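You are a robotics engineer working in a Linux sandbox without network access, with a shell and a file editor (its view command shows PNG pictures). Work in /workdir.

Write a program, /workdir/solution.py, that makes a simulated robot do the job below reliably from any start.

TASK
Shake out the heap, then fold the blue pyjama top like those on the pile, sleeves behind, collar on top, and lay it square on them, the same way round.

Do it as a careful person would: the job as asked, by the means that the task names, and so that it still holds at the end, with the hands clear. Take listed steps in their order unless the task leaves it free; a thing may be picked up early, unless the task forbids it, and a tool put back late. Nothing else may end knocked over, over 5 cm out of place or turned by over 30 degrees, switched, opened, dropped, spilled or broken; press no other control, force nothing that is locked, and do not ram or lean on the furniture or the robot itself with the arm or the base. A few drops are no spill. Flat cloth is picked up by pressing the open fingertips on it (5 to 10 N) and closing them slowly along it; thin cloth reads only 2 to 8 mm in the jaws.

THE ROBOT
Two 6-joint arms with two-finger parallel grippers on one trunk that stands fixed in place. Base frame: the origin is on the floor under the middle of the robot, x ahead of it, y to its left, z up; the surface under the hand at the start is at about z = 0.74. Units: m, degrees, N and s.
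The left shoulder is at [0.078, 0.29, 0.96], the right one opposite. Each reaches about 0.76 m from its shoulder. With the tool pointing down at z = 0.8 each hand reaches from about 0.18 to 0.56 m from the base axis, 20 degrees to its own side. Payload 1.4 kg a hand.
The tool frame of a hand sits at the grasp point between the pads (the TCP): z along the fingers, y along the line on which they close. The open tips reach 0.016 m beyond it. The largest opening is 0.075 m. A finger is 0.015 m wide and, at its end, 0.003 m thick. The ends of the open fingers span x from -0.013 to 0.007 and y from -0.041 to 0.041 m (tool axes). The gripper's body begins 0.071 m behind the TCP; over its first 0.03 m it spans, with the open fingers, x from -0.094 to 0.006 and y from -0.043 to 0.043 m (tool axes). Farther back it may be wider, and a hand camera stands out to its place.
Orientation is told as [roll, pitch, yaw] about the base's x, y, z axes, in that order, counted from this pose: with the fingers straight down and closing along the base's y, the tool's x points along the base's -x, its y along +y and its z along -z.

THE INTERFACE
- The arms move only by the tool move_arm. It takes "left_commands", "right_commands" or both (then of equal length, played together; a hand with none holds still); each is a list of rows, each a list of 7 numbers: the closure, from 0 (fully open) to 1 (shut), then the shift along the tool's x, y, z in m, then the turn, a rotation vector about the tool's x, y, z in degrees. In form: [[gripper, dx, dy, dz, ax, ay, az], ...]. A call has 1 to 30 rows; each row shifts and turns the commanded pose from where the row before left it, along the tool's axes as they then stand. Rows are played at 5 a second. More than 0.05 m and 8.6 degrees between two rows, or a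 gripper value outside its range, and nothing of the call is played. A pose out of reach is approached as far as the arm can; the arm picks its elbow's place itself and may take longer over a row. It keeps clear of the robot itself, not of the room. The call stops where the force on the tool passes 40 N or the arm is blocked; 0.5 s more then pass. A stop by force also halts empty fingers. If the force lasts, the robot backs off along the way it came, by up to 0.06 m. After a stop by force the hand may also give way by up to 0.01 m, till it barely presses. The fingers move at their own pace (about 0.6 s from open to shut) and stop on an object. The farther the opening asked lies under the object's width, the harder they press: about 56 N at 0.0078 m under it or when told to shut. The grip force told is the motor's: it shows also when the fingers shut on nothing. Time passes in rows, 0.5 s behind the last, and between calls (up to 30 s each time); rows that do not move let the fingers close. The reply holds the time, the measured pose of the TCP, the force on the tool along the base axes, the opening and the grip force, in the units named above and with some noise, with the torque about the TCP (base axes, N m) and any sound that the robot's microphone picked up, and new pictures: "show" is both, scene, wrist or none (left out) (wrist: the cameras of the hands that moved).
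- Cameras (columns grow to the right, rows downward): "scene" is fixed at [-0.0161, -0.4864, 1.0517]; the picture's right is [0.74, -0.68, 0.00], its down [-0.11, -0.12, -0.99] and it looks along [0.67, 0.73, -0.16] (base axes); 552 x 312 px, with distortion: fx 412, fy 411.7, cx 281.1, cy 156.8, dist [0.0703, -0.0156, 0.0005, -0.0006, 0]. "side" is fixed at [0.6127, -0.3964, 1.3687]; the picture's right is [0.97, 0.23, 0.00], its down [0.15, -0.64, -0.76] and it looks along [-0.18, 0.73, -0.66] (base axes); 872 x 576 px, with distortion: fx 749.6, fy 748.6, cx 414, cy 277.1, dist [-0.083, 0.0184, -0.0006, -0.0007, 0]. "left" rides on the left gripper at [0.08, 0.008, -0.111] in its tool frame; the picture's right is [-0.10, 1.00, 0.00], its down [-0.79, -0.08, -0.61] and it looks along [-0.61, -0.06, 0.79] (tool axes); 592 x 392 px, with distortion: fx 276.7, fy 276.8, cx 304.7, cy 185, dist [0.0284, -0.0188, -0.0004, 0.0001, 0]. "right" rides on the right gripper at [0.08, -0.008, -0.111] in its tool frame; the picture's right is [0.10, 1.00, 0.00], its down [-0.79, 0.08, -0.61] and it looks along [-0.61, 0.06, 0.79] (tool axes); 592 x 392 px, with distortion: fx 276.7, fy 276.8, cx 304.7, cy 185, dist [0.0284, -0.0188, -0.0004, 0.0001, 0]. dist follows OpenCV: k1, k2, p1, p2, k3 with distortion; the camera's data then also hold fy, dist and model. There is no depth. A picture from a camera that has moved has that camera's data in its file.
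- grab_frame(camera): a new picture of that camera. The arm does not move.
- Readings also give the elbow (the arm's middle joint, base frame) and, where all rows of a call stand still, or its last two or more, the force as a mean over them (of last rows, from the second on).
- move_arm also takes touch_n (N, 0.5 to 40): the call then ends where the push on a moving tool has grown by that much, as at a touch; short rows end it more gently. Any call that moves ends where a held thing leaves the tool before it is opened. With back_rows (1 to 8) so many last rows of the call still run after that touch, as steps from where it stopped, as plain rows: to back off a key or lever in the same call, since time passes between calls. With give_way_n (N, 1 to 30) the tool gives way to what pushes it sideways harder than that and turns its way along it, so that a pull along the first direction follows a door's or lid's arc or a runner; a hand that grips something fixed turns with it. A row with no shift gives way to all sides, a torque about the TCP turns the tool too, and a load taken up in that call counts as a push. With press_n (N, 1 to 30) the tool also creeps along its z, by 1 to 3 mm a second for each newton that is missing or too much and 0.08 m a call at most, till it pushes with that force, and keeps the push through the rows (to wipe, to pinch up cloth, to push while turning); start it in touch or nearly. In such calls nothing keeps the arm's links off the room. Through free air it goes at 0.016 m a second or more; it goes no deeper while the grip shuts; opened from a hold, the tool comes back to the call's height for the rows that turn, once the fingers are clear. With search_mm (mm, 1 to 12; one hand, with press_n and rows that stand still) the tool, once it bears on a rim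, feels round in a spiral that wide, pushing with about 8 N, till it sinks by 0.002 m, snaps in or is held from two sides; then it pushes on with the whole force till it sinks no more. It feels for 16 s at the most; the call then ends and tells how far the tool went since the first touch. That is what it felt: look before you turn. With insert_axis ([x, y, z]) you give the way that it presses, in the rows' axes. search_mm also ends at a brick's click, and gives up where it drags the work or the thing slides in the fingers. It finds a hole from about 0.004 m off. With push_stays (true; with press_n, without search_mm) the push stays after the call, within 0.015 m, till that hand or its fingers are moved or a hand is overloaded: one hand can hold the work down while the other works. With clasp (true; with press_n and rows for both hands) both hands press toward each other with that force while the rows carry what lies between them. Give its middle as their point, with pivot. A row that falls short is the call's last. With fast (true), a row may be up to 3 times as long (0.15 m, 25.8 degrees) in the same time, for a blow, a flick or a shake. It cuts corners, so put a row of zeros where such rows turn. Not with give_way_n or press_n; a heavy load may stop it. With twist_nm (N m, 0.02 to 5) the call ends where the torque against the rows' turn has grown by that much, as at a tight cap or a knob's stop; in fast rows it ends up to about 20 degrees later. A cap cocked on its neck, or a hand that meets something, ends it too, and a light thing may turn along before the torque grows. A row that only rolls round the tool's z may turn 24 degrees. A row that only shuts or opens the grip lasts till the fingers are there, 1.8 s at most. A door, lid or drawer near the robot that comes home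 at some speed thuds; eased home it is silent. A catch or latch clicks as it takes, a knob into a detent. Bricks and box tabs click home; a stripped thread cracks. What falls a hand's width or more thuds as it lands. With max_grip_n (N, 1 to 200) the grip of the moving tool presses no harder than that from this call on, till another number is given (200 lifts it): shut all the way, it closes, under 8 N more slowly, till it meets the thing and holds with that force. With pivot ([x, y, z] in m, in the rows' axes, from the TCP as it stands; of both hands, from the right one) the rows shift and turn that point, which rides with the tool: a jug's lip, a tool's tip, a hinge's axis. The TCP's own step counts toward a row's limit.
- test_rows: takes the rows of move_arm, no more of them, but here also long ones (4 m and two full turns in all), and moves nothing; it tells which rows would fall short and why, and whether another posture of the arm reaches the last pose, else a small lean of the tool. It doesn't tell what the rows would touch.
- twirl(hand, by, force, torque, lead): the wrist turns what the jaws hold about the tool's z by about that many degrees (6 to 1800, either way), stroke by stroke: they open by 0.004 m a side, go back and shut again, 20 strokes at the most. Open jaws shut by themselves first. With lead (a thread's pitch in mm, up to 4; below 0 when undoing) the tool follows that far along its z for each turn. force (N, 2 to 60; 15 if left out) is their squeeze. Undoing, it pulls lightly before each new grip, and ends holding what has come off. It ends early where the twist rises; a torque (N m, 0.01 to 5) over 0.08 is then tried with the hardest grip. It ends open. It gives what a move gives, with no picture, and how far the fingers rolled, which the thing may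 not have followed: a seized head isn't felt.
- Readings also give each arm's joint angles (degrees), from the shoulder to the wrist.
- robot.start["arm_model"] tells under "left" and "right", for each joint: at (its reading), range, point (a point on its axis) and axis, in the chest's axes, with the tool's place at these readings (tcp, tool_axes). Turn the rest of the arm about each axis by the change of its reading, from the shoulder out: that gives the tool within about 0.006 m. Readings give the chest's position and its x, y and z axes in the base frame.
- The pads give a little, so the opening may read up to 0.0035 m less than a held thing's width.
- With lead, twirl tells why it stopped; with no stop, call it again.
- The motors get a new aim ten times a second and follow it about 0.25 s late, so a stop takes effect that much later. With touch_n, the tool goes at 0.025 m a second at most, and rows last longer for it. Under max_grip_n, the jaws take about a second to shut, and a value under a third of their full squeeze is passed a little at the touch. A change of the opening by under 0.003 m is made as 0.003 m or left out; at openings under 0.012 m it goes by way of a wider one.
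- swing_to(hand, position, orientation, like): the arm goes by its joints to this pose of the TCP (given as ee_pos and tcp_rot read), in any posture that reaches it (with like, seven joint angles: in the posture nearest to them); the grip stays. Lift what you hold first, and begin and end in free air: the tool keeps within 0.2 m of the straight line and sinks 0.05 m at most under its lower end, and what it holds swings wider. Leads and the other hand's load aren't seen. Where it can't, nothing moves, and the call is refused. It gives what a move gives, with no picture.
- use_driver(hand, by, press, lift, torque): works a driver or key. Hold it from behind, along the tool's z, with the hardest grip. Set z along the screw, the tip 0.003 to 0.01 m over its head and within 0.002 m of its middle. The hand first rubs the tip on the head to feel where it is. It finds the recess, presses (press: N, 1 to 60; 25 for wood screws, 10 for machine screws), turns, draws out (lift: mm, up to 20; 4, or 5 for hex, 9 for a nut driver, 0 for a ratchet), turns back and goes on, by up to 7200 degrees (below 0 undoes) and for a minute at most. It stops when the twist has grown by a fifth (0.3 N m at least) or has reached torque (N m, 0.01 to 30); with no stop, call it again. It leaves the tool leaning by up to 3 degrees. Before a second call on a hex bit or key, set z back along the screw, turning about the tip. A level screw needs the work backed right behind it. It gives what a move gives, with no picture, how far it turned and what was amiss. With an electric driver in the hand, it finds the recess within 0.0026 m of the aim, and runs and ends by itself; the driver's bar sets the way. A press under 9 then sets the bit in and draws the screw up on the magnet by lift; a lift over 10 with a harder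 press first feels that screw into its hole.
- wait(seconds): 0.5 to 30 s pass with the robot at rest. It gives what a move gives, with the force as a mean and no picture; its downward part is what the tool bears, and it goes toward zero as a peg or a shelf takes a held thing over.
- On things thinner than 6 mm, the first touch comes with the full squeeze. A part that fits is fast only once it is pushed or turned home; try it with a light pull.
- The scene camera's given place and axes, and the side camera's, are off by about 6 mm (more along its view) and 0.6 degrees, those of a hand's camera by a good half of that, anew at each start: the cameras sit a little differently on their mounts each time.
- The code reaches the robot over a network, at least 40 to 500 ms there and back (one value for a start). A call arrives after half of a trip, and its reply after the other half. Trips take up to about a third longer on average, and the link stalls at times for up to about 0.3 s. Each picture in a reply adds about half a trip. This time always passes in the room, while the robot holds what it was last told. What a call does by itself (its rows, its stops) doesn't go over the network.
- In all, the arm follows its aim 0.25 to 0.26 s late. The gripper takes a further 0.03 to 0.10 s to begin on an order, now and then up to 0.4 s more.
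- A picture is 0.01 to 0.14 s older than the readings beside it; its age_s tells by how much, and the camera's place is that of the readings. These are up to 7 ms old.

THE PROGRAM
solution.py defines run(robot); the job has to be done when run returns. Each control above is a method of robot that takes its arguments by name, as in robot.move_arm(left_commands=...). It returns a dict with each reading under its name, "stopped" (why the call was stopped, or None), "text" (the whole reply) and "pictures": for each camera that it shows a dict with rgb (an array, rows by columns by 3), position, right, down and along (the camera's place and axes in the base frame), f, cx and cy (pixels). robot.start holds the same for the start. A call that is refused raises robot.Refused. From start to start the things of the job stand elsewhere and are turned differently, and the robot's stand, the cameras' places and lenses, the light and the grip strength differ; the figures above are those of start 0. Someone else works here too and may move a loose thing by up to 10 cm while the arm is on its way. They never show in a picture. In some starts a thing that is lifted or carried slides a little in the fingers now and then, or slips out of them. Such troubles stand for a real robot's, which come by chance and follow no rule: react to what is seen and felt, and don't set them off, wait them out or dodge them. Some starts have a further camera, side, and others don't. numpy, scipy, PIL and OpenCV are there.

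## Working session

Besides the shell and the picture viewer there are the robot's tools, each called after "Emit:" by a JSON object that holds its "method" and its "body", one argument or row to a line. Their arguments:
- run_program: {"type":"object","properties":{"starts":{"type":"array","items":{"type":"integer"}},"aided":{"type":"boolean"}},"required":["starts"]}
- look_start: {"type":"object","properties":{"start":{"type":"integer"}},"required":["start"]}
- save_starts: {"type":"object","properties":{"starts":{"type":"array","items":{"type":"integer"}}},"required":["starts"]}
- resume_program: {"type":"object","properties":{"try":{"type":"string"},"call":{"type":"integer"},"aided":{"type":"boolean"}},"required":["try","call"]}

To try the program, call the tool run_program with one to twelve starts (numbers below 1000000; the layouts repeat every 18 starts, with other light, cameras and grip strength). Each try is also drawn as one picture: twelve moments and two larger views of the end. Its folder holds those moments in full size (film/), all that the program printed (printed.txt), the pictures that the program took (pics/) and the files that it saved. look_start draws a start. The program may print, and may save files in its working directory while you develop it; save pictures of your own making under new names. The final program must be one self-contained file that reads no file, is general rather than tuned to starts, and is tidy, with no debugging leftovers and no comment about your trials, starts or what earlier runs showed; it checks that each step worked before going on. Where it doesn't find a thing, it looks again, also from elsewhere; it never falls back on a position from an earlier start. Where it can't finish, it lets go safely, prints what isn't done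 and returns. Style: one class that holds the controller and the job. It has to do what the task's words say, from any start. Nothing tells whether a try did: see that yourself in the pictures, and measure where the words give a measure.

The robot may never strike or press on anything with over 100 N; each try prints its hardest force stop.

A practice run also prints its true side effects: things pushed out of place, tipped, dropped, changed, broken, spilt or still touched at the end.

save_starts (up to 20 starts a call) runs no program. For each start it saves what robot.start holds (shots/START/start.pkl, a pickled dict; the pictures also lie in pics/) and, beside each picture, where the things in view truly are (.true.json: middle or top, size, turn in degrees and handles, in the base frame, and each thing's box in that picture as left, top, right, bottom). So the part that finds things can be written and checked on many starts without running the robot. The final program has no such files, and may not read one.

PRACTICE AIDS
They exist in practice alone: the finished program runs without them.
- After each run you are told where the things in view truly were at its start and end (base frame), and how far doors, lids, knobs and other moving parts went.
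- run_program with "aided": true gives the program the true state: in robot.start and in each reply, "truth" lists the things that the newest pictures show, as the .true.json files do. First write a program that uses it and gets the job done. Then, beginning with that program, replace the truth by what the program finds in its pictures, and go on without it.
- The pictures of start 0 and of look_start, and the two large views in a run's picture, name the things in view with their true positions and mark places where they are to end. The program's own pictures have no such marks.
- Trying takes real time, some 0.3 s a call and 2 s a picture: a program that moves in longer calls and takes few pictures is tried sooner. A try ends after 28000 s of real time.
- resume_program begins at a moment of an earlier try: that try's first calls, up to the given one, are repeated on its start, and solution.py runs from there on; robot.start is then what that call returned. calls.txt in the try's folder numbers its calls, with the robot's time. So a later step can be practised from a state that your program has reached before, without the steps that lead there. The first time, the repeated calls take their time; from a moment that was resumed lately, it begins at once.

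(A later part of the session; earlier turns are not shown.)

Emit:
{"method": "run_program", "body": {
  "starts": [1,2,3,4,5,6,7,8,9,10,11,12],
  "aided": true
}}

```text
start 1: the program ran to its end; ended at 224 s after 151 calls; force stops 0; side effects: none; picture: runs/034_start1/film.png
truly, at the start (base frame, m): blue pyjama top middle [0.414, -0.014, 0.742], its own corners (two of the hem, then the upper outer ends) [[0.175, 0.141, 0.742], [0.191, -0.191, 0.742], [0.541, -0.26, 0.743], [0.516, 0.244, 0.742]], the middle of its top edge [0.617, -0.004, 0.742], 100% lying open; folded green pyjama top middle [0.366, -0.41, 0.771], turned -111.0 degrees; folded red pyjama top middle [0.364, -0.403, 0.75], turned -114.0 degrees
truly, at the end (base frame, m): blue pyjama top middle [0.36, -0.396, 0.792], its own corners (two of the hem, then the upper outer ends) [[0.455, -0.416, 0.783], [0.448, -0.445, 0.783], [0.411, -0.354, 0.783], [0.365, -0.429, 0.791]], the middle of its top edge [0.462, -0.442, 0.794], 28% lying open; folded green pyjama top middle [0.365, -0.403, 0.771], turned -109.0 degrees; folded red pyjama top middle [0.362, -0.404, 0.75], turned -112.0 degrees
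real 1717

start 2: the program ran to its end; ended at 232 s after 153 calls; force stops 0; side effects: none; picture: runs/034_start2/film.png
truly, at the start (base frame, m): blue pyjama top middle [0.463, 0.007, 0.742], its own corners (two of the hem, then the upper outer ends) [[0.238, 0.182, 0.742], [0.225, -0.151, 0.742], [0.568, -0.25, 0.743], [0.588, 0.254, 0.743]], the middle of its top edge [0.666, -0.001, 0.742], 100% lying open; folded green pyjama top middle [0.511, -0.429, 0.771], turned -82.0 degrees; folded red pyjama top middle [0.511, -0.42, 0.75], turned -84.0 degrees
truly, at the end (base frame, m): blue pyjama top middle [0.495, -0.418, 0.794], its own corners (two of the hem, then the upper outer ends) [[0.584, -0.372, 0.783], [0.591, -0.404, 0.783], [0.514, -0.357, 0.783], [0.527, -0.437, 0.79]], the middle of its top edge [0.599, -0.383, 0.787], 27% lying open; folded green pyjama top middle [0.502, -0.42, 0.771], turned -75.0 degrees; folded red pyjama top middle [0.499, -0.418, 0.75], turned -74.0 degrees
real 1685

start 3: the program ran to its end; ended at 215 s after 142 calls; force stops 0; side effects: none; picture: runs/034_start3/film.png
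truly, at the start (base frame, m): blue pyjama top middle [0.418, 0.044, 0.742], its own corners (two of the hem, then the upper outer ends) [[0.191, 0.216, 0.742], [0.182, -0.117, 0.742], [0.526, -0.212, 0.743], [0.539, 0.293, 0.743]], the middle of its top edge [0.621, 0.038, 0.742], 100% lying open; folded green pyjama top middle [0.365, -0.395, 0.771], turned -97.0 degrees; folded red pyjama top middle [0.363, -0.398, 0.75], turned -100.0 degrees
truly, at the end (base frame, m): blue pyjama top middle [0.366, -0.395, 0.794], its own corners (two of the hem, then the upper outer ends) [[0.459, -0.39, 0.783], [0.466, -0.438, 0.792], [0.417, -0.337, 0.783], [0.372, -0.434, 0.794]], the middle of its top edge [0.475, -0.414, 0.788], 27% lying open; folded green pyjama top middle [0.369, -0.393, 0.771], turned -99.0 degrees; folded red pyjama top middle [0.363, -0.402, 0.75], turned -101.0 degrees
real 1468

start 4: the program ran to its end; ended at 236 s after 153 calls; force stops 0; side effects: none; picture: runs/034_start4/film.png
truly, at the start (base frame, m): blue pyjama top middle [0.451, -0.032, 0.742], its own corners (two of the hem, then the upper outer ends) [[0.223, 0.139, 0.742], [0.216, -0.194, 0.742], [0.56, -0.287, 0.743], [0.571, 0.218, 0.743]], the middle of its top edge [0.654, -0.037, 0.742], 100% lying open; folded green pyjama top middle [0.454, -0.495, 0.771], turned -110.0 degrees; folded red pyjama top middle [0.452, -0.489, 0.75], turned -112.0 degrees
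truly, at the end (base frame, m): blue pyjama top middle [0.429, -0.475, 0.793], its own corners (two of the hem, then the upper outer ends) [[0.551, -0.476, 0.783], [0.511, -0.507, 0.783], [0.455, -0.424, 0.783], [0.484, -0.497, 0.795]], the middle of its top edge [0.531, -0.518, 0.786], 27% lying open; folded green pyjama top middle [0.439, -0.481, 0.771], turned -110.0 degrees; folded red pyjama top middle [0.435, -0.483, 0.75], turned -110.0 degrees
real 1806

start 5: the program ran to its end; ended at 209 s after 128 calls; force stops 0; side effects: none; picture: runs/034_start5/film.png
truly, at the start (base frame, m): blue pyjama top middle [0.447, -0.032, 0.742], its own corners (two of the hem, then the upper outer ends) [[0.217, 0.136, 0.742], [0.214, -0.197, 0.742], [0.56, -0.286, 0.743], [0.564, 0.219, 0.743]], the middle of its top edge [0.65, -0.034, 0.742], 100% lying open; folded green pyjama top middle [0.446, -0.448, 0.771], turned -86.0 degrees; folded red pyjama top middle [0.446, -0.443, 0.75], turned -89.0 degrees
truly, at the end (base frame, m): blue pyjama top middle [0.363, -0.438, 0.79], its own corners (two of the hem, then the upper outer ends) [[0.269, -0.468, 0.761], [0.313, -0.363, 0.76], [0.393, -0.351, 0.783], [0.414, -0.493, 0.792]], the middle of its top edge [0.507, -0.482, 0.783], 30% lying open; folded green pyjama top middle [0.416, -0.443, 0.771], turned -100.0 degrees; folded red pyjama top middle [0.418, -0.453, 0.75], turned -102.0 degrees
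Not done: the blue top's edges do not match the pile's ['stacking the blue top, folded square, on the pile']
real 1439

start 6: the program ran to its end; ended at 214 s after 132 calls; force stops 0; side effects: none; picture: runs/034_start6/film.png
truly, at the start (base frame, m): blue pyjama top middle [0.409, 0.086, 0.742], its own corners (two of the hem, then the upper outer ends) [[0.17, 0.242, 0.742], [0.186, -0.091, 0.742], [0.536, -0.161, 0.743], [0.512, 0.344, 0.743]], the middle of its top edge [0.612, 0.096, 0.742], 100% lying open; folded green pyjama top middle [0.333, -0.392, 0.771], turned -86.0 degrees; folded red pyjama top middle [0.333, -0.386, 0.75], turned -89.0 degrees
truly, at the end (base frame, m): blue pyjama top middle [0.322, -0.387, 0.793], its own corners (two of the hem, then the upper outer ends) [[0.421, -0.347, 0.783], [0.411, -0.377, 0.783], [0.335, -0.322, 0.783], [0.354, -0.397, 0.799]], the middle of its top edge [0.437, -0.384, 0.786], 28% lying open; folded green pyjama top middle [0.343, -0.388, 0.771], turned -85.0 degrees; folded red pyjama top middle [0.346, -0.389, 0.75], turned -89.0 degrees
real 1576

start 7: the program ran to its end; ended at 215 s after 131 calls; force stops 0; side effects: none; picture: runs/034_start7/film.png
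truly, at the start (base frame, m): blue pyjama top middle [0.419, 0.032, 0.742], its own corners (two of the hem, then the upper outer ends) [[0.189, 0.2, 0.742], [0.187, -0.133, 0.742], [0.531, -0.221, 0.743], [0.535, 0.283, 0.743]], the middle of its top edge [0.622, 0.031, 0.742], 100% lying open; folded green pyjama top middle [0.349, -0.405, 0.771], turned -81.0 degrees; folded red pyjama top middle [0.349, -0.396, 0.75], turned -84.0 degrees
truly, at the end (base frame, m): blue pyjama top middle [0.356, -0.406, 0.794], its own corners (two of the hem, then the upper outer ends) [[0.423, -0.352, 0.784], [0.463, -0.374, 0.783], [0.361, -0.325, 0.783], [0.369, -0.427, 0.792]], the middle of its top edge [0.462, -0.401, 0.797], 26% lying open; folded green pyjama top middle [0.367, -0.401, 0.771], turned -76.0 degrees; folded red pyjama top middle [0.369, -0.396, 0.75], turned -80.0 degrees
real 1546

start 8: the program ran to its end; ended at 219 s after 131 calls; force stops 0; side effects: none; picture: runs/034_start8/film.png
truly, at the start (base frame, m): blue pyjama top middle [0.46, 0.018, 0.742], its own corners (two of the hem, then the upper outer ends) [[0.23, 0.186, 0.742], [0.227, -0.147, 0.742], [0.573, -0.235, 0.743], [0.577, 0.269, 0.743]], the middle of its top edge [0.663, 0.016, 0.742], 100% lying open; folded green pyjama top middle [0.364, -0.424, 0.771], turned -82.0 degrees; folded red pyjama top middle [0.364, -0.416, 0.75], turned -84.0 degrees
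truly, at the end (base frame, m): blue pyjama top middle [0.365, -0.421, 0.793], its own corners (two of the hem, then the upper outer ends) [[0.451, -0.373, 0.783], [0.458, -0.409, 0.783], [0.381, -0.355, 0.783], [0.397, -0.453, 0.8]], the middle of its top edge [0.467, -0.39, 0.791], 27% lying open; folded green pyjama top middle [0.377, -0.418, 0.771], turned -75.0 degrees; folded red pyjama top middle [0.38, -0.415, 0.75], turned -79.0 degrees
truly, parts that move: bathroom door lever turns from 0 (shut) to 40 (open) degrees: -0 at the start, -0 to -0 on the way, -0 at the end
real 1530

start 9: the program ran to its end; ended at 218 s after 126 calls; force stops 0; side effects: none; picture: runs/034_start9/film.png
truly, at the start (base frame, m): blue pyjama top middle [0.499, 0.022, 0.742], its own corners (two of the hem, then the upper outer ends) [[0.268, 0.19, 0.742], [0.267, -0.143, 0.742], [0.612, -0.231, 0.743], [0.615, 0.274, 0.743]], the middle of its top edge [0.702, 0.021, 0.742], 100% lying open; folded green pyjama top middle [0.49, -0.398, 0.771], turned -87.0 degrees; folded red pyjama top middle [0.489, -0.394, 0.75], turned -90.0 degrees
truly, at the end (base frame, m): blue pyjama top middle [0.474, -0.385, 0.793], its own corners (two of the hem, then the upper outer ends) [[0.569, -0.339, 0.783], [0.568, -0.383, 0.783], [0.487, -0.32, 0.782], [0.507, -0.396, 0.791]], the middle of its top edge [0.586, -0.383, 0.788], 27% lying open; folded green pyjama top middle [0.485, -0.386, 0.771], turned -85.0 degrees; folded red pyjama top middle [0.485, -0.382, 0.75], turned -83.0 degrees
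real 1636

start 10: the program ran to its end; ended at 208 s after 131 calls; force stops 0; side effects: none; picture: runs/034_start10/film.png
truly, at the start (base frame, m): blue pyjama top middle [0.446, 0.027, 0.742], its own corners (two of the hem, then the upper outer ends) [[0.208, 0.184, 0.742], [0.222, -0.149, 0.742], [0.571, -0.22, 0.743], [0.55, 0.284, 0.743]], the middle of its top edge [0.649, 0.035, 0.742], 100% lying open; folded green pyjama top middle [0.413, -0.403, 0.771], turned -92.0 degrees; folded red pyjama top middle [0.411, -0.402, 0.75], turned -94.0 degrees
truly, at the end (base frame, m): blue pyjama top middle [0.401, -0.396, 0.793], its own corners (two of the hem, then the upper outer ends) [[0.5, -0.386, 0.783], [0.501, -0.391, 0.783], [0.433, -0.326, 0.783], [0.422, -0.425, 0.79]], the middle of its top edge [0.513, -0.403, 0.795], 26% lying open; folded green pyjama top middle [0.413, -0.4, 0.771], turned -91.0 degrees; folded red pyjama top middle [0.411, -0.403, 0.75], turned -92.0 degrees
real 1566

start 11: the program ran to its end; ended at 264 s after 161 calls; force stops 0; side effects: none; picture: runs/034_start11/film.png
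truly, at the start (base frame, m): blue pyjama top middle [0.506, 0.033, 0.742], its own corners (two of the hem, then the upper outer ends) [[0.271, 0.194, 0.742], [0.278, -0.139, 0.742], [0.626, -0.217, 0.743], [0.613, 0.287, 0.741]], the middle of its top edge [0.709, 0.037, 0.742], 100% lying open; folded green pyjama top middle [0.513, -0.405, 0.771], turned -100.0 degrees; folded red pyjama top middle [0.511, -0.405, 0.75], turned -103.0 degrees
truly, at the end (base frame, m): blue pyjama top middle [0.478, -0.393, 0.792], its own corners (two of the hem, then the upper outer ends) [[0.594, -0.377, 0.783], [0.579, -0.413, 0.783], [0.525, -0.336, 0.783], [0.476, -0.438, 0.791]], the middle of its top edge [0.583, -0.413, 0.792], 27% lying open; folded green pyjama top middle [0.499, -0.398, 0.771], turned -102.0 degrees; folded red pyjama top middle [0.494, -0.406, 0.75], turned -101.0 degrees
real 1704

start 12: the program ran to its end; ended at 249 s after 128 calls; force stops 0; side effects: none; picture: runs/034_start12/film.png
truly, at the start (base frame, m): blue pyjama top middle [0.411, 0.009, 0.742], its own corners (two of the hem, then the upper outer ends) [[0.187, 0.185, 0.742], [0.173, -0.148, 0.742], [0.515, -0.248, 0.743], [0.536, 0.256, 0.743]], the middle of its top edge [0.614, 0.0, 0.742], 100% lying open; folded green pyjama top middle [0.338, -0.496, 0.771], turned -100.0 degrees; folded red pyjama top middle [0.337, -0.497, 0.75], turned -102.0 degrees
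truly, at the end (base frame, m): blue pyjama top middle [0.285, -0.431, 0.785], its own corners (two of the hem, then the upper outer ends) [[0.155, -0.348, 0.753], [0.224, -0.273, 0.742], [0.411, -0.424, 0.752], [0.315, -0.517, 0.786]], the middle of its top edge [0.381, -0.553, 0.799], 36% lying open; folded green pyjama top middle [0.313, -0.48, 0.771], turned -126.0 degrees; folded red pyjama top middle [0.303, -0.476, 0.75], turned -126.0 degrees
Not done: the blue top's edges do not match the pile's ['stacking the blue top, folded square, on the pile']
real 1533
```

```bash
cd /workdir; grep -H "still_lies\|NEAT" runs/034_start*/log.txt | sed 's/runs.034_//; s/.log.txt//' | cut -c1-150; for s in 5 12; do echo "== $s"; awk '/still_lies/{n++} n>=2' runs/034_start$s/log.txt | grep -v "^   *hem\|TRUE\|green\|red" | head -42 | cut -c1-230; done
```

```text
start1:   still_lies True apart 2 turn -0.0 agrees 0.95
start1:   still_lies True apart 7 turn 2.0 agrees 0.73
start1:  NEAT True [-0.001 -0.002  0.006  0.018] -1.9 {'left': np.float64(0.0019515580643112108), 'right': np.float64(0.007330013273201052)}
start10:   still_lies True apart 3 turn -0.0 agrees 0.98
start10:   still_lies False apart 17 turn 2.7 agrees 0.73
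start10:  NEAT True [-0.005  0.006  0.002  0.005] -0.2 {'left': np.float64(0.0008254303218313552), 'right': np.float64(-0.004934909074160181)}
start11:   still_lies True apart 2 turn 0.3 agrees 0.92
start11:   still_lies False apart 16 turn 0.8 agrees 0.68
start11:  NEAT True [-0.01   0.001  0.001  0.009] 1.2 {'left': np.float64(-0.0016133531826519887), 'right': np.float64(0.004306064835776629)}
start12:   still_lies True apart 4 turn -0.4 agrees 0.99
start12:   still_lies True apart 10 turn 0.3 agrees 0.69
start12:  NEAT False [-0.042  0.023  0.014  0.021] -3.5 {'left': np.float64(-0.0028365927943952984), 'right': np.float64(-0.0013150720730927229)}
start2:   still_lies True apart 3 turn 0.0 agrees 0.84
start2:   still_lies True apart 6 turn 0.7 agrees 0.66
start2:  NEAT True [-0.     0.003  0.008  0.01 ] 1.9 {'left': np.float64(0.0034038299622568546), 'right': np.float64(0.0075407888350566)}
start3:   still_lies False apart 27 turn -0.2 agrees 0.97
start3:   still_lies True apart 3 turn -0.2 agrees 0.96
start3:   still_lies True apart 6 turn -0.4 agrees 0.76
start3:  NEAT True [-0.007 -0.001  0.018  0.007] 0.8 {'left': np.float64(0.0056224750271743895), 'right': np.float64(0.0024757797399476145)}
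start4:   still_lies True apart 3 turn -0.2 agrees 0.91
start4:   still_lies True apart 13 turn -0.4 agrees 0.71
start4:  NEAT True [-0.011  0.002 -0.003  0.012] 0.6 {'left': np.float64(-0.0004187496790313272), 'right': np.float64(0.00178715619579995)}
start5:   still_lies True apart 4 turn -0.4 agrees 0.95
start5:   still_lies True apart 5 turn 0.3 agrees 0.75
start5:  NEAT False [-0.036  0.002 -0.004  0.009] 1.8 {'left': np.float64(-0.002976554544409815), 'right': np.float64(0.000352504601882613)}
start6:   still_lies True apart 2 turn 0.1 agrees 0.96
start6:   still_lies False apart 18 turn -2.8 agrees 0.68
start6:   still_lies True apart 12 turn -0.6 agrees 0.72
start6:  NEAT True [-0.01  -0.001 -0.008  0.009] -0.3 {'left': np.float64(0.007890762434098364), 'right': np.float64(0.004846789068056001)}
start7:   still_lies True apart 4 turn 0.1 agrees 0.97
start7:   still_lies False apart 19 turn 1.7 agrees 0.64
start7:  NEAT True [-0.002 -0.009 -0.003  0.004] -3.5 {'left': np.float64(-0.00085988602014897), 'right': np.float64(-0.0063243214717473295)}
start8:   still_lies True apart 3 turn 0.2 agrees 0.99
start8:   still_lies False apart 16 turn -0.3 agrees 0.62
start8:  NEAT True [-0.007 -0.004 -0.002  0.009] 1.9 {'left': np.float64(0.002186952462398084), 'right': np.float64(-0.004275628447510943)}
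start9:   still_lies True apart 3 turn -0.2 agrees 0.95
start9:   still_lies True apart 6 turn 0.3 agrees 0.72
start9:  NEAT True [0.    0.001 0.008 0.009] 0.8 {'left': np.float64(0.00045180487981610895), 'right': np.float64(-0.0019554987864287246)}
== 5
   still_lies True apart 5 turn 0.3 agrees 0.75
#26 109s pinch n3 |l [0.488 0.144 0.766] [-77.  34.  -0.] e[2. 2. 4.] F1 w59.8 |r [ 0.513 -0.011  0.765] [-78.  -8.  -0.] e[ 3. -2.  3.] F1 w60.0
#27 110s pinch n1 |l [0.484 0.151 0.752] [-78.  35.  -0.] e[-1.  1. -0.] F1 w59.8 |r [ 0.508 -0.012  0.75 ] [-78.  -8.  -1.] e[-2. -1. -2.] F2 w60.0
#28 112s pinch n6 |l [0.485 0.142 0.744] [-79.  36.  -0.] e[0. 0. 3.] F8 w59.8 T0.16 |r [ 0.51  -0.008  0.747] [-78.  -8.  -0.] e[0. 0. 3.] F9 w60.0 T-0.02
FAULT air ('air', 1, ['right'])
#29 113s pinch n1 |r [ 0.511 -0.006  0.752] [-78.  -8.   0.] e[ 1.  2. -6.] F-0 w60.0
#30 120s pinch n1 |r [ 0.513 -0.006  0.756] [-78.  -8.   0.] e[ 3.  3. -2.] F1 w2.4
#31 121s pinch n1 |r [ 0.511 -0.006  0.748] [-78.  -8.   0.] e[1. 2. 0.] F4 w2.4
#32 129s pinch n5 |l [0.487 0.134 0.745] [-79.  38.   0.] e[0. 0. 3.] F10 w4.6 T0.04 |r [ 0.511 -0.005  0.746] [-78.  -8.   0.] e[0. 0. 3.] F9 w2.4 T0.05
#33 130s pinch n2 |l [0.486 0.146 0.773] [-79.  37.   0.] e[ 1.  4. -7.] F-2 w4.6 |r [ 0.512 -0.009  0.774] [-79.  -9.   0.] e[ 2. -0. -8.] F-1 w2.4
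#34 135s carry n14 |l [0.387 0.104 1.073] [-85.  28.   8.] e[-2.  7. -5.] F-3 w4.3 |r [ 0.453 -0.043  1.08 ] [-68.  -5.  28.] e[ 1. -1. -6.] F-2 w2.4
#35 139s carry n15 |l [ 0.321 -0.021  1.071] [-32.  21. -38.] e[-2. 12. -7.] F-1 w4.3 |r [ 0.472 -0.064  1.079] [-13.   5.  41.] e[-2. -5. -7.] F2 w2.4
#36 145s carry n21 |l [ 0.299 -0.356  0.91 ] [-12.  23. -53.] e[-3. -4.  8.] F-2 w4.3 |r [ 0.45  -0.374  0.902] [-11.  -5.  12.] e[-3.  4. -0.] F0 w2.4
#37 148s carry n6 |l [ 0.299 -0.372  0.97 ] [-17.  22. -63.] e[-1.  1. -5.] F-0 w4.1 |r [ 0.45  -0.401  0.972] [-11.   6.  12.] e[-0. -2. -5.] F-1 w2.4
#38 151s carry n13 |l [ 0.318 -0.25   0.826] [ -9.  19. -53.] e[-2. -0. -8.] F-2 w4.1 |r [ 0.469 -0.276  0.835] [-10.  -8.   7.] e[-0. -1.  1.] F-1 w2.4
#39 153s carry n4 |l [ 0.329 -0.204  0.808] [ -9.  20. -51.] e[ 4. -0.  1.] F-2 w4.1 |r [ 0.478 -0.229  0.809] [-10.  -8.   6.] e[3. 0. 2.] F1 w2.4
#40 155s release n1 |l [ 0.328 -0.205  0.808] [ -9.  20. -51.] e[ 3. -1.  1.] F-1 w41.0 |r [ 0.479 -0.229  0.808] [-10.  -8.   6.] e[4. 0. 1.] F1 w41.5
#41 158s release n7 |l [ 0.335 -0.177  0.922] [-11.  23. -53.] e[ 7. -4.  5.] F-2 w41.0 |r [ 0.486 -0.202  0.912] [-10.  -2.   7.] e[ 7. -2. -5.] F-0 w41.5
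#42 160s look_ove n10 |l [ 0.324 -0.02   0.964] [-35.   4. -30.] e[ 3. -1.  4.] F-2 w0.0 |r [ 0.326 -0.279  0.998] [-8. -3.  4.] e[ 4. -0. -2.] F1 w0.0
  SEE blue x=0.056 y=-0.264 z=0.794 heading=-4.005 crease=0.214 left=0.091 right=0.079 seen=0.676 agrees=0.707 mid [ 0.387 -0.287]
  TELL 43 laid [[0.275, -0.32, 0.763], [0.306, -0.21, 0.76], [0.384, -0.189, 0.782], [0.422, -0.327, 0.796]] neck [0.512, -0.304, 0.783] top 0.821 corners [[0.521, -0.35, 0.787], [0.513, -0.209, 0.79], [0.328, -0.176, 0.811], [0.2
#44 165s pat_flat n13 |r [ 0.339 -0.353  0.855] [78.  0.  1.] e[-4.  1. -2.] F1 w60.0
#45 166s pat_flat n4 |r [ 0.339 -0.354  0.798] [82.  0.  1.] e[-4. -0.  1.] F3 w60.0
#46 168s pat_flat n5 |r [ 0.34  -0.354  0.794] [82.  0.  1.] e[0. 0. 3.] F4 w60.0 T-0.13
#47 169s pat_flat n4 |r [ 0.351 -0.353  0.856] [82.  0. -1.] e[ 8.  0. -1.] F-1 w60.0
#48 170s pat_flat n3 |r [ 0.455 -0.364  0.856] [82.  0. -2.] e[ 8.  1. -1.] F0 w60.0
#49 172s pat_flat n4 |r [ 0.448 -0.365  0.8  ] [82.  0.  1.] e[1. 1. 3.] F1 w60.0
#50 173s pat_flat n5 |r [ 0.45  -0.365  0.79 ] [82.  0.  0.] e[0. 0. 3.] F2 w60.0 T-0.03
#51 175s pat_flat n4 |r [ 0.45  -0.367  0.854] [82.  0. -1.] e[ 3. -1. -3.] F-1 w60.0
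#52 176s pat_flat n4 |r [ 0.469 -0.223  0.859] [84.  1. -1.] e[ 5. -1.  2.] F1 w60.0
#53 178s pat_flat n4 |r [ 0.463 -0.224  0.802] [83.  0.  1.] e[-1. -2.  5.] F2 w60.0
#54 179s pat_flat n5 |r [ 0.466 -0.224  0.791] [83.  0.  0.] e[0. 0. 3.] F2 w60.0 T-0.06
#55 181s pat_flat n4 |r [ 0.467 -0.223  0.853] [83.  0. -0.] e[ 3. -1. -4.] F-2 w60.0
#56 182s pat_flat n3 |r [ 0.357 -0.212  0.858] [84. -0.  1.] e[-3. -2.  1.] F-1 w60.0
#57 183s pat_flat n4 |r [ 0.357 -0.211  0.8  ] [83. -0.  1.] e[-3. -0.  3.] F3 w60.0
#58 185s pat_flat n5 |r [ 0.358 -0.211  0.792] [83. -0.  0.] e[0. 0. 3.] F4 w60.0 T-0.17
#59 186s pat_flat n4 |r [ 0.364 -0.208  0.855] [83.  1. -1.] e[ 5.  2. -2.] F-2 w60.0
#60 190s look_ove n13 |l [ 0.326 -0.02   0.964] [-35.   2. -27.] e[ 4. -1.  4.] F-1 w0.0 |r [ 0.325 -0.28   0.998] [-5. -3.  1.] e[ 3. -1. -2.] F-2 w0.0
  SEE blue x=0.059 y=-0.261 z=0.794 heading=-4.884 crease=0.215 left=0.088 right=0.080 seen=0.740 agrees=0.764 mid [ 0.39  -0.289]
  TELL 61 back [[0.274, -0.32, 0.762], [0.305, -0.209, 0.761], [0.384, -0.189, 0.782], [0.422, -0.327, 0.792]] neck [0.512, -0.305, 0.783] top 0.817 corners [[0.521, -0.353, 0.787], [0.513, -0.21, 0.79], [0.332, -0.176, 0.788], [0
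  NEAT False [-0.036  0.002 -0.004  0.009] 1.8 {'left': np.float64(-0.002976554544409815), 'right': np.float64(0.000352504601882613)}
  SLIDE [ 0.406 -0.288] -7 -> [ 0.429 -0.463] 2
== 12
   still_lies True apart 10 turn 0.3 agrees 0.69
#26 128s pinch n3 |l [0.49  0.147 0.765] [-76.  34.   0.] e[3. 1. 3.] F1 w59.7 |r [ 0.525 -0.014  0.769] [-81.  -9.  -0.] e[ 8. -5.  7.] F2 w60.3
#27 129s pinch n1 |l [0.485 0.153 0.751] [-76.  35.  -0.] e[-1. -0. -1.] F2 w59.7 |r [ 0.511 -0.011  0.748] [-81.  -9.  -1.] e[-6. -0. -4.] F3 w60.3
#28 131s pinch n6 |l [0.487 0.143 0.745] [-76.  36.  -0.] e[0. 0. 3.] F8 w59.7 T0.16 |r [ 0.512 -0.007  0.745] [-81. -10.  -1.] e[0. 0. 3.] F9 w60.3 T0.16
FAULT air ('air', 1, ['left', 'right'])
#29 134s pinch n1 |l [0.486 0.142 0.753] [-77.  36.  -0.] e[-1. -1. -4.] F-2 w59.7 |r [ 0.514 -0.007  0.751] [-81. -10.  -1.] e[ 1.  1. -7.] F-1 w60.3
#30 140s pinch n1 |l [0.486 0.141 0.754] [-77.  36.  -0.] e[-1. -1. -3.] F1 w2.1 |r [ 0.515 -0.007  0.753] [-81. -10.  -0.] e[ 3.  1. -6.] F1 w3.3
#31 142s pinch n1 |l [0.486 0.143 0.749] [-77.  36.  -0.] e[-1.  0.  2.] F5 w2.1 |r [ 0.515 -0.006  0.75 ] [-81. -10.  -0.] e[3. 1. 1.] F5 w3.3
#32 144s pinch n5 |l [0.487 0.139 0.747] [-77.  36.  -0.] e[0. 0. 3.] F9 w2.1 T-0.02 |r [ 0.516 -0.005  0.748] [-81. -11.  -0.] e[0. 0. 3.] F9 w3.3 T0.02
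#33 145s pinch n2 |l [0.488 0.144 0.776] [-76.  37.  -0.] e[ 1.  2. -4.] F-2 w2.1 |r [ 0.514 -0.007  0.773] [-81. -11.  -0.] e[ 2.  0. -8.] F-1 w3.3
#34 152s carry n14 |l [0.39  0.101 1.075] [-85.  27.   9.] e[ 1.  4. -3.] F0 w2.1 |r [ 0.457 -0.043  1.078] [-69.  -6.  26.] e[ 5. -2. -8.] F-2 w3.3
#35 158s carry n18 |l [ 0.307 -0.04   1.074] [-34.  21. -42.] e[ 3.  9. -4.] F2 w2.1 |r [ 0.452 -0.089  1.078] [-17.   3.  34.] e[ 0. -5. -8.] F3 w3.3
#36 165s carry n21 |l [ 0.262 -0.375  0.915] [-16.  23. -55.] e[-4. -7. 13.] F-0 w2.1 |r [ 0.409 -0.393  0.905] [-15.  -9.  15.] e[-5.  8.  3.] F-0 w3.3
#37 169s carry n6 |l [ 0.263 -0.385  0.971] [-21.  20. -66.] e[ 1.  2. -4.] F1 w2.1 |r [ 0.413 -0.424  0.972] [-14.   3.  10.] e[ 2. -3. -5.] F0 w3.3
#38 174s carry n13 |l [ 0.286 -0.265  0.822] [-12.  20. -52.] e[ -1.   1. -12.] F-2 w2.1 |r [ 0.437 -0.302  0.834] [-13. -10.   7.] e[ 1. -2.  0.] F-0 w3.3
#39 177s carry n5 |l [ 0.298 -0.22   0.808] [-12.  18. -48.] e[2. 0. 1.] F-1 w2.1 |r [ 0.446 -0.255  0.807] [-13. -10.   5.] e[ 2. -1. -0.] F0 w3.3
#40 180s release n1 |l [ 0.297 -0.22   0.809] [-13.  18. -48.] e[1. 0. 2.] F-2 w41.1 |r [ 0.447 -0.255  0.806] [-13. -10.   5.] e[ 3. -2. -1.] F0 w41.1
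#41 183s release n7 |l [ 0.308 -0.193  0.923] [-14.  21. -49.] e[ 7. -3.  6.] F-2 w41.1 |r [ 0.457 -0.225  0.913] [-13.  -6.   5.] e[ 8. -2. -4.] F-0 w41.1
#42 186s look_ove n8 |l [ 0.303 -0.032  0.963] [-34.   5. -32.] e[3. 2. 3.] F-2 w0.0 |r [ 0.294 -0.295  0.998] [-11.  -2.   3.] e[ 4.  0. -2.] F1 w0.0
  SEE blue x=0.058 y=-0.227 z=0.794 heading=-12.966 crease=0.200 left=0.079 right=0.070 seen=0.647 agrees=0.749 mid [ 0.375 -0.3  ]
  TELL 43 laid [[0.189, -0.291, 0.752], [0.195, -0.193, 0.742], [0.44, -0.198, 0.754], [0.399, -0.331, 0.786]] neck [0.474, -0.33, 0.799] top 0.828 corners [[0.488, -0.369, 0.806], [0.451, -0.195, 0.771], [0.191, -0.17, 0.753], [0
#44 192s pat_flat n12 |r [ 0.302 -0.368  0.854] [74.  1.  1.] e[-5.  3. -3.] F0 w59.7
#45 194s pat_flat n4 |r [ 0.304 -0.371  0.795] [79.  1.  1.] e[-3. -0. -2.] F2 w59.7
#46 196s pat_flat n5 |r [ 0.307 -0.372  0.788] [79.  1.  0.] e[0. 0. 3.] F2 w59.7 T-0.01
#47 198s pat_flat n4 |r [ 0.313 -0.372  0.855] [79.  1. -1.] e[ 6. -1. -2.] F-2 w59.7
#48 199s pat_flat n3 |r [ 0.416 -0.388  0.857] [79.  1. -1.] e[ 5.  1. -0.] F-0 w59.7
#49 201s pat_flat n4 |r [ 0.408 -0.388  0.8  ] [79.  1.  1.] e[-3.  1.  3.] F1 w59.7
#50 203s pat_flat n5 |r [ 0.41  -0.388  0.789] [79.  1.  0.] e[0. 0. 3.] F2 w59.7 T-0.05
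#51 205s pat_flat n4 |r [ 0.416 -0.391  0.854] [79.  1. -1.] e[ 5. -2. -3.] F-2 w59.7
#52 206s pat_flat n4 |r [ 0.443 -0.247  0.862] [81.  1. -0.] e[ 8. -1.  5.] F-0 w59.7
#53 208s pat_flat n4 |r [ 0.435 -0.248  0.803] [80.  0.  1.] e[-0. -1.  6.] F1 w59.7
#54 210s pat_flat n5 |r [ 0.435 -0.248  0.793] [80.  0.  1.] e[0. 0. 3.] F4 w59.7 T-0.19
#55 212s pat_flat n4 |r [ 0.439 -0.245  0.856] [80.  1. -0.] e[ 4.  1. -1.] F-2 w59.7
#56 213s pat_flat n3 |r [ 0.329 -0.231  0.859] [81. -0.  1.] e[-3. -2.  2.] F0 w59.7
#57 215s pat_flat n4 |r [ 0.33  -0.229  0.801] [80.  0.  1.] e[-2. -0.  4.] F1 w59.7
#58 217s pat_flat n5 |r [ 0.332 -0.228  0.792] [80.  0.  0.] e[0. 0. 3.] F2 w59.7 T-0.03
#59 219s pat_flat n4 |r [ 0.337 -0.227  0.857] [80.  1. -0.] e[5. 2. 0.] F-2 w59.7
#60 223s look_ove n13 |l [ 0.302 -0.034  0.963] [-35.   1. -27.] e[2. 0. 3.] F-2 w0.0 |r [ 0.291 -0.298  0.999] [-8. -2.  1.] e[ 1. -3. -1.] F-0 w0.0
  SEE blue x=0.057 y=-0.223 z=0.794 heading=-13.172 crease=0.198 left=0.078 right=0.072 seen=0.623 agrees=0.731 mid [ 0.373 -0.297]
  TELL 61 back [[0.189, -0.291, 0.752], [0.195, -0.193, 0.742], [0.439, -0.2, 0.753], [0.4, -0.331, 0.786]] neck [0.474, -0.33, 0.798] top 0.826 corners [[0.488, -0.37, 0.803], [0.458, -0.203, 0.775], [0.191, -0.17, 0.753], [0.182
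  NEAT False [-0.042  0.023  0.014  0.021] -3.5 {'left': np.float64(-0.0028365927943952984), 'right': np.float64(-0.0013150720730927229)}
  SLIDE [ 0.374 -0.309] -10 -> [ 0.328 -0.507] -13
```

```bash
cd /workdir && ls runs/034_start5/*.jpg | sed 's/.*\///' | tr '\n' ' '; echo; ls runs/034_start12/*.jpg | sed 's/.*\///' | tr '\n' ' '; cat tools/mont.py
```

```text
v_000_see_side.jpg v_001_look_left.jpg v_001_look_right.jpg v_002_look_left.jpg v_002_look_right.jpg v_003_look_left.jpg v_003_look_right.jpg v_003_see_side.jpg v_004_look_left.jpg v_004_look_right.jpg v_009_pinch_scene.jpg v_009_pinch_side.jpg v_011_shake_scene.jpg v_011_shake_side.jpg v_017_look_left.jpg v_017_look_right.jpg v_017_see_side.jpg v_018_look_left.jpg v_018_look_right.jpg v_018_see_side.jpg v_023_look_left.jpg v_023_look_right.jpg v_023_see_side.jpg v_024_look_left.jpg v_024_look_right.jpg v_024_see_side.jpg v_025_look_left.jpg v_025_look_right.jpg v_028_grip_left.jpg v_028_grip_right.jpg v_033_grip_left.jpg v_033_grip_right.jpg v_033_pinch_scene.jpg v_033_pinch_side.jpg v_034_carry_scene.jpg v_034_carry_side.jpg v_035_carry_scene.jpg v_035_carry_side.jpg v_036_carry_scene.jpg v_036_carry_side.jpg v_037_carry_scene.jpg v_037_carry_side.jpg v_038_carry_scene.jpg v_038_carry_side.jpg v_039_carry_scene.jpg v_039_carry_side.jpg v_042_look_left.jpg v_042_look_right.jpg v_042_see_side.jpg v_043_laid_scene.jpg v_043_laid_side.jpg v_060_look_left.jpg v_060_look_right.jpg v_060_see_side.jpg v_061_back_scene.jpg v_061_back_side.jpg v_066_look_left.jpg v_066_look_right.jpg v_066_see_side.jpg v_067_back_scene.jpg v_067_back_side.jpg v_067_end_scene.jpg v_067_end_side.jpg 
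v_000_see_side.jpg v_001_look_left.jpg v_001_look_right.jpg v_002_look_left.jpg v_002_look_right.jpg v_003_look_left.jpg v_003_look_right.jpg v_003_see_side.jpg v_004_look_left.jpg v_004_look_right.jpg v_009_pinch_scene.jpg v_009_pinch_side.jpg v_011_shake_scene.jpg v_011_shake_side.jpg v_017_look_left.jpg v_017_look_right.jpg v_017_see_side.jpg v_018_look_left.jpg v_018_look_right.jpg v_018_see_side.jpg v_023_look_left.jpg v_023_look_right.jpg v_023_see_side.jpg v_024_look_left.jpg v_024_look_right.jpg v_024_see_side.jpg v_025_look_left.jpg v_025_look_right.jpg v_028_grip_left.jpg v_028_grip_right.jpg v_033_grip_left.jpg v_033_grip_right.jpg v_033_pinch_scene.jpg v_033_pinch_side.jpg v_034_carry_scene.jpg v_034_carry_side.jpg v_035_carry_scene.jpg v_035_carry_side.jpg v_036_carry_scene.jpg v_036_carry_side.jpg v_037_carry_scene.jpg v_037_carry_side.jpg v_038_carry_scene.jpg v_038_carry_side.jpg v_039_carry_scene.jpg v_039_carry_side.jpg v_042_look_left.jpg v_042_look_right.jpg v_042_see_side.jpg v_043_laid_scene.jpg v_043_laid_side.jpg v_060_look_left.jpg v_060_look_right.jpg v_060_see_side.jpg v_061_back_scene.jpg v_061_back_side.jpg v_066_look_left.jpg v_066_look_right.jpg v_066_see_side.jpg v_067_back_scene.jpg v_067_back_side.jpg v_067_end_scene.jpg v_067_end_side.jpg import sys,cv2,numpy as np
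def mont(files,out,cols=3,w=592,labels=None):
    ims=[]
    for i,f in enumerate(files):
        im=cv2.imread(f) if isinstance(f,str) else f
        if im is None: im=np.zeros((392,592,3),np.uint8)
        h=int(im.shape[0]*w/im.shape[1]); im=cv2.resize(im,(w,h),interpolation=cv2.INTER_AREA)
        lab=labels[i] if labels else (f.split('/')[-3]+'/'+f.split('/')[-1] if isinstance(f,str) and f.count('/')>=2 else str(i))
        cv2.putText(im,lab,(4,14),0,0.45,(0,255,255),1)
        ims.append(im)
    H=max(i.shape[0] for i in ims)
    ims=[cv2.copyMakeBorder(i,0,H-i.shape[0],0,0,0) for i in ims]
    while len(ims)%cols: ims.append(np.zeros_like(ims[0]))
    cv2.imwrite(out,np.vstack([np.hstack(ims[i:i+cols]) for i in range(0,len(ims),cols)]))
if __name__=='__main__':
    mont(sys.argv[4:],sys.argv[1],int(sys.argv[2]),int(sys.argv[3]))
```

```bash
cd /workdir && python3 - <<'E'
import re,glob,numpy as np
A=[];B=[]
for f in sorted(glob.glob('runs/0[23]*_start*/log.txt')):
    n=int(f[5:8])
    if n<24 or n in(33,34): continue
    L=open(f).read().split('\n')
    P=[i for i,l in enumerate(L) if ' pinch n2 ' in l and i+1<len(L) and any(' carry ' in x for x in L[i+1:i+3])]
    if len(P)!=2: continue
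    w=[[float(x) for x in re.findall(r' w([\d.]+)',L[i])] for i in P]
    if all(len(x)==2 for x in w): A.append(w[0]);B.append(w[1]+[n,int(f.split('start')[1].split('/')[0])])
A=np.array(A);B=np.array(B);print(len(A))
for n,v in(('first L',A[:,0]),('first R',A[:,1]),('second L',B[:,0]),('second R',B[:,1])): print(n,np.sort(v)[:10],np.median(v),v.max())
print(B[np.argsort(B[:,:2].min(1))[:10]])
E
for s in 4 9 10; do echo == $s;  awk '/still_lies/{n++} n>=2' runs/034_start$s/log.txt | grep "pinch\|FAULT" | cut -c1-200 | tail -9; done
```

```text
68
first L [3.2 3.2 3.4 3.4 3.4 3.5 3.5 3.5 3.5 3.5] 4.2 4.7
first R [3.2 3.4 3.4 3.5 3.5 3.5 3.5 3.6 3.6 3.6] 4.2 5.3
second L [3.6 3.7 4.  4.1 4.2 4.3 4.3 4.3 4.3 4.4] 5.1 7.9
second R [4.7 4.8 5.  5.  5.  5.1 5.1 5.1 5.1 5.1] 6.05 8.4
[[  3.6   6.   28.   95. ]
 [  3.7   5.1  29.  110. ]
 [  4.    6.   27.   75. ]
 [  4.1   4.8  31.  174. ]
 [  4.2   5.3  29.  119. ]
 [  4.3   6.5  27.   76. ]
 [  4.3   5.3  27.   72. ]
 [  4.3   5.2  27.   81. ]
 [  4.3   5.2  24.   55. ]
 [  4.4   7.   30.  129. ]]
== 4
#30 126s pinch n1 |l [0.495 0.14  0.754] [-80.  36.   0.] e[-1.  1. -3.] F-0 w0.0
#31 127s pinch n1 |l [0.495 0.14  0.748] [-80.  36.  -0.] e[-1.  1.  1.] F2 w0.0
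#32 130s pinch n5 |l [0.498 0.132 0.745] [-81.  36.   0.] e[0. 0. 3.] F9 w0.0 T0.00 |r [ 0.515 -0.01   0.746] [-81.  -8.   0.] e[0. 0. 3.] F7 w6.3 T0.02
#33 131s pinch n2 |l [0.496 0.141 0.773] [-80.  36.   1.] e[-0.  2. -7.] F-3 w0.0 |r [ 0.512 -0.018  0.772] [-81.  -7.  -1.] e[-1. -2. -9.] F-2 w6.3
#34 134s pinch n1 |l [0.491 0.14  0.76 ] [-80.  36.  -0.] e[-4.  2. -2.] F1 w59.9
#35 136s pinch n1 |l [0.491 0.144 0.752] [-80.  35.  -0.] e[-2. -2.  0.] F1 w59.9
#36 139s pinch n6 |l [0.493 0.138 0.745] [-80.  35.  -0.] e[0. 0. 3.] F9 w59.9 T0.22
#37 144s pinch n5 |l [0.493 0.132 0.745] [-80.  36.  -1.] e[0. 0. 3.] F8 w4.4 T0.07
#38 146s pinch n2 |l [0.498 0.141 0.775] [-80.  35.  -0.] e[ 4.  2. -5.] F-3 w4.2
== 9
#26 120s pinch n3 |l [0.501 0.131 0.767] [-81.  34.   0.] e[ 3. -1.  5.] F2 w59.7 |r [ 0.51  -0.021  0.766] [-80.  -2.  -0.] e[-3. -1.  4.] F1 w60.0
#27 121s pinch n1 |l [0.497 0.14  0.752] [-81.  35.  -0.] e[0. 0. 0.] F1 w59.7 |r [ 0.512 -0.02   0.751] [-81.  -2.  -0.] e[-1. -0. -1.] F1 w60.0
#28 123s pinch n6 |l [0.499 0.133 0.747] [-81.  36.   0.] e[0. 0. 3.] F9 w59.5 T-0.10 |r [ 0.512 -0.018  0.745] [-81.  -3.  -0.] e[0. 0. 3.] F9 w60.0 T-0.00
#29 131s pinch n5 |l [0.508 0.127 0.744] [-82.  37.   2.] e[0. 0. 3.] F10 w6.1 T-0.04 |r [ 0.515 -0.013  0.746] [-81.  -4.   0.] e[0. 0. 3.] F8 w6.7 T0.02
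#30 133s pinch n3 |l [0.495 0.135 0.773] [-81.  37.   1.] e[-5.  3. -7.] F-1 w4.9 |r [ 0.511 -0.021  0.773] [-81.  -4.   0.] e[-1. -2. -7.] F-1 w6.7
FAULT drop ('drop', 1, ['left'])
== 10
#28 118s pinch n3 |l [0.494 0.141 0.767] [-76.  34.   0.] e[2. 2. 5.] F1 w60.4 |r [ 0.513 -0.008  0.767] [-77. -17.   0.] e[-4. -0.  5.] F2 w60.0
#29 120s pinch n1 |l [0.491 0.146 0.752] [-77.  35.  -0.] e[ 0. -0.  0.] F1 w60.4 |r [ 0.515 -0.009  0.749] [-78. -17.  -0.] e[-3.  2. -3.] F2 w60.0
#30 121s pinch n6 |l [0.493 0.139 0.747] [-78.  36.   0.] e[0. 0. 3.] F9 w60.4 T0.00 |r [ 0.515 -0.003  0.747] [-78. -19.  -0.] e[0. 0. 3.] F7 w60.0 T0.01
#31 125s pinch n5 |l [0.498 0.132 0.745] [-78.  37.   1.] e[0. 0. 3.] F9 w5.6 T0.13 |r [0.519 0.005 0.748] [-78. -21.   1.] e[0. 0. 3.] F10 w5.8 T0.12
#32 126s pinch n2 |l [0.492 0.141 0.774] [-78.  37.   1.] e[-1.  3. -6.] F-2 w5.6 |r [ 0.515 -0.008  0.771] [-79. -20.   0.] e[  0.  -5. -12.] F-2 w5.6
FAULT drop ('drop', 1, ['right'])
```

```bash
cd /workdir && head -30 tools/top.py; cat tools/fin.py | head -40; cat tools/rel.py
```

```text
# top.py 'runs-glob' [which: laid|last] : rectified views of the result, with the true green rectangle
import sys,re,glob,pickle,cv2,numpy as np
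sys.path.insert(0,'/workdir'); import solution as S
from solution import *
which=sys.argv[2] if len(sys.argv)>2 else 'laid'; ims=[]; N=400; c=0.00085
for run in [r for g in sys.argv[1].split(',') for r in sorted(glob.glob('/workdir/runs/'+g),key=lambda r:int(r.split('start')[1]))]:
    L=pickle.load(open(run+'/log.pkl','rb')); txt=open(run+'/log.txt').read().split('\n')
    idx=[i for i,e in enumerate(L) if e[0]=='locate' and e[2]=='blue' and e[3]['z']>0.77]
    if not idx: print(run,'none'); continue
    i=idx[0] if which=='laid' else idx[-1]; e=[x for x in L[:i] if x[0]=='views'][-1]; v=[v for v in e[2] if v['hand']=='right'][0]
    P=[x for x in L[:idx[0]] if x[0]=='locate' and x[2]=='green'][-1][3]
    if which!='laid': P=L[i][3]
    m,h=middle_of(P),P['heading']
    a,l=np.meshgrid((N/2-np.arange(N))*c,(N/2-np.arange(N))*c,indexing='ij'); g=m+a[...,None]*unit(h)+l[...,None]*unit(h+90)
    pl,fr=Folder.camera_of(v,e[3]['right']); loc=(np.dstack([g,np.full((N,N),0.792)])-pl)@fr
    px=cv2.projectPoints(loc.reshape(-1,3),np.zeros(3),np.zeros(3),*v['lens'])[0].reshape(N,N,2).astype(np.float32)
    im=cv2.remap(v['rgb'][:,:,::-1].copy(),px,None,cv2.INTER_CUBIC)
    cv2.rectangle(im,(int(N/2-.0945/c),int(N/2-.1145/c)),(int(N/2+.0945/c),int(N/2+.1145/c)),(0,0,255),1)
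    cv2.putText(im,run.split('/')[-1],(4,16),0,0.5,(0,255,255),1); ims.append(im)
ims+=[0*ims[0]]*(-len(ims)%4); cv2.imwrite('/workdir/tmp/a.png',np.vstack([np.hstack(ims[i:i+4]) for i in range(0,len(ims),4)]))
# fin.py 'glob' : end views of final (non-dev) runs: rectified from the right hand, oblique from the left hand
import sys,re,glob,json,cv2,numpy as np
sys.path.insert(0,'/workdir'); from solution import *
ims=[]; obl=[]; N=400; c=0.00085
for run in [r for g in sys.argv[1].split(',') for r in sorted(glob.glob('/workdir/runs/'+g),key=lambda r:int(r.split('start')[1]))]:
    f=sorted(glob.glob(run+'/pics/*_right.png'))[-1]; P=json.load(open(f[:-3]+'json')); im=cv2.imread(f)
    fr=np.array([P['right'],P['down'],P['along']]).T; pl=np.array(P['position']); lens=lens_of(P)
    mask,_,edge=find_colour(im[:,:,::-1],'blue'); d=np.c_[cv2.undistortPoints(edge[:,None],*lens)[:,0],np.ones(len(edge))]@fr.T
    q=pl[:2]+d[:,:2]*(0.794-pl[2])/d[:,2:]; (mx,my),(w,hh),a=cv2.minAreaRect((q*1000).astype(np.float32)); h=(a+45)%90-45
    uv=np.c_[q@unit(h),q@unit(h+90)]; size=np.ptp(uv,axis=0)*1000; m=np.array([mx,my])/1000
    a,l=np.meshgrid((N/2-np.arange(N))*c,(N/2-np.arange(N))*c,indexing='ij'); g=m+a[...,None]*unit(h)+l[...,None]*unit(h+90)
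    loc=(np.dstack([g,np.full((N,N),0.794)])-pl)@fr
    px=cv2.projectPoints(loc.reshape(-1,3),np.zeros(3),np.zeros(3),*lens)[0].reshape(N,N,2).astype(np.float32)
    o=cv2.remap(im,px,None,cv2.INTER_CUBIC); cv2.rectangle(o,(int(N/2-.0945/c),int(N/2-.1145/c)),(int(N/2+.0945/c),int(N/2+.1145/c)),(0,0,255),1)
    cv2.putText(o,run.split('/')[-1]+' %.0f x %.0f'%tuple(size),(4,392),0,0.5,(0,255,255),1); ims.append(o)
    best=None
    for f in sorted(glob.glob(run+'/pics/*_left.png'))[-3:]:
        im=cv2.imread(f); ys,xs=np.nonzero(find_colour(im[:,:,::-1],'blue')[0])
        if len(xs)>100: best=(im,xs,ys)
    im,xs,ys=best; cx,cy=(xs.min()+xs.max())//2,(ys.min()+ys.max())//2; r=max(np.ptp(xs),np.ptp(ys))//2+20
    p=cv2.copyMakeBorder(im,r,r,r,r,cv2.BORDER_CONSTANT); o=cv2.resize(p[cy:cy+2*r,cx:cx+2*r],(N,N),interpolation=cv2.INTER_CUBIC)[::-1,::-1]
    o=np.clip(o*1.3,0,255).astype(np.uint8); cv2.putText(o,run.split('/')[-1],(4,16),0,0.5,(0,0,255),1); obl.append(o)
for L,n in((ims,'a'),(obl,'b')):
    L+=[0*L[0]]*(-len(L)%4); cv2.imwrite(f'/workdir/tmp/{n}.png',np.vstack([np.hstack(L[i:i+4]) for i in range(0,len(L),4)]))
# stdin rows: start  blue(x y) neck(x y) green(x y yaw) green0(x y yaw)
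import sys,numpy as np
u=lambda d:np.array([np.cos(np.radians(d)),np.sin(np.radians(d))])
for l in sys.stdin:
    if not l.strip(): continue
    v=np.array(l.split(),float); g=v[5:7]; h=v[7]+90; loc=lambda p:(1000*(p-g)@u(h),1000*(p-g)@u(h+90))
    print('%d middle %4.0f %4.0f  neck %4.0f %4.0f | pile moved %3.0f mm, %3.0f deg'%(v[0],*loc(v[1:3]),*loc(v[3:5]),1000*np.linalg.norm(g-v[8:10]),v[7]-v[10]))
```

```bash
cd /workdir && python3 tools/top.py '034*' laid && grep -A2 "TELL" runs/034_start11/log.txt | cut -c1-200; python3 tools/rel.py <<'E'
1 .36 -.396 .462 -.442 .365 -.403 -109 .366 -.41 -111
2 .495 -.418 .599 -.383 .502 -.42 -75 .511 -.429 -82
3 .366 -.395 .475 -.414 .369 -.393 -99 .365 -.395 -97
4 .429 -.475 .531 -.518 .439 -.481 -110 .454 -.495 -110
6 .322 -.387 .437 -.384 .343 -.388 -85 .333 -.392 -86
7 .356 -.406 .462 -.401 .367 -.401 -76 .349 -.405 -81
8 .365 -.421 .467 -.39 .377 -.418 -75 .364 -.424 -82
9 .474 -.385 .586 -.383 .485 -.386 -85 .49 -.398 -87
10 .401 -.396 .513 -.403 .413 -.4 -91 .413 -.403 -92
11 .478 -.393 .583 -.413 .499 -.398 -102 .513 -.405 -100
E
```

```text
  TELL 58 laid [[0.611, -0.271, 0.783], [0.591, -0.304, 0.783], [0.551, -0.218, 0.783], [0.485, -0.31, 0.791]] neck [0.594, -0.304, 0.792] top 0.828 corners [[0.58, -0.383, 0.796], [0.627, -0.223, 0.7
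      green [0.513, -0.281, 0.771] -22.0
      red [0.508, -0.286, 0.75] -21.0
--
  TELL 76 back [[0.612, -0.271, 0.783], [0.591, -0.304, 0.783], [0.551, -0.218, 0.783], [0.485, -0.31, 0.791]] neck [0.595, -0.304, 0.793] top 0.815 corners [[0.578, -0.384, 0.783], [0.629, -0.217, 0.
      green [0.513, -0.281, 0.771] -22.0
      red [0.508, -0.286, 0.75] -21.0
--
  TELL 82 back [[0.594, -0.377, 0.783], [0.579, -0.413, 0.783], [0.525, -0.336, 0.783], [0.476, -0.438, 0.791]] neck [0.583, -0.413, 0.792] top 0.815 corners [[0.58, -0.495, 0.783], [0.601, -0.322, 0.
      green [0.499, -0.398, 0.771] -12.0
      red [0.494, -0.406, 0.75] -11.0
1 middle   -7    5  neck  104   -5 | pile moved   7 mm,   2 deg
2 middle   -6    4  neck  103   11 | pile moved  13 mm,   7 deg
3 middle   -3   -2  neck  108   -4 | pile moved   4 mm,  -2 deg
4 middle  -11    2  neck   99   -3 | pile moved  21 mm,   0 deg
6 middle  -21    3  neck   94   -4 | pile moved  11 mm,   1 deg
7 middle  -12   -2  neck   92  -23 | pile moved  18 mm,   5 deg
8 middle  -12    0  neck   94    4 | pile moved  14 mm,   7 deg
9 middle  -11    2  neck  101   -6 | pile moved  13 mm,   2 deg
10 middle  -12    4  neck  100   -1 | pile moved   3 mm,   1 deg
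11 middle  -22    1  neck   85    3 | pile moved  16 mm,  -2 deg
```

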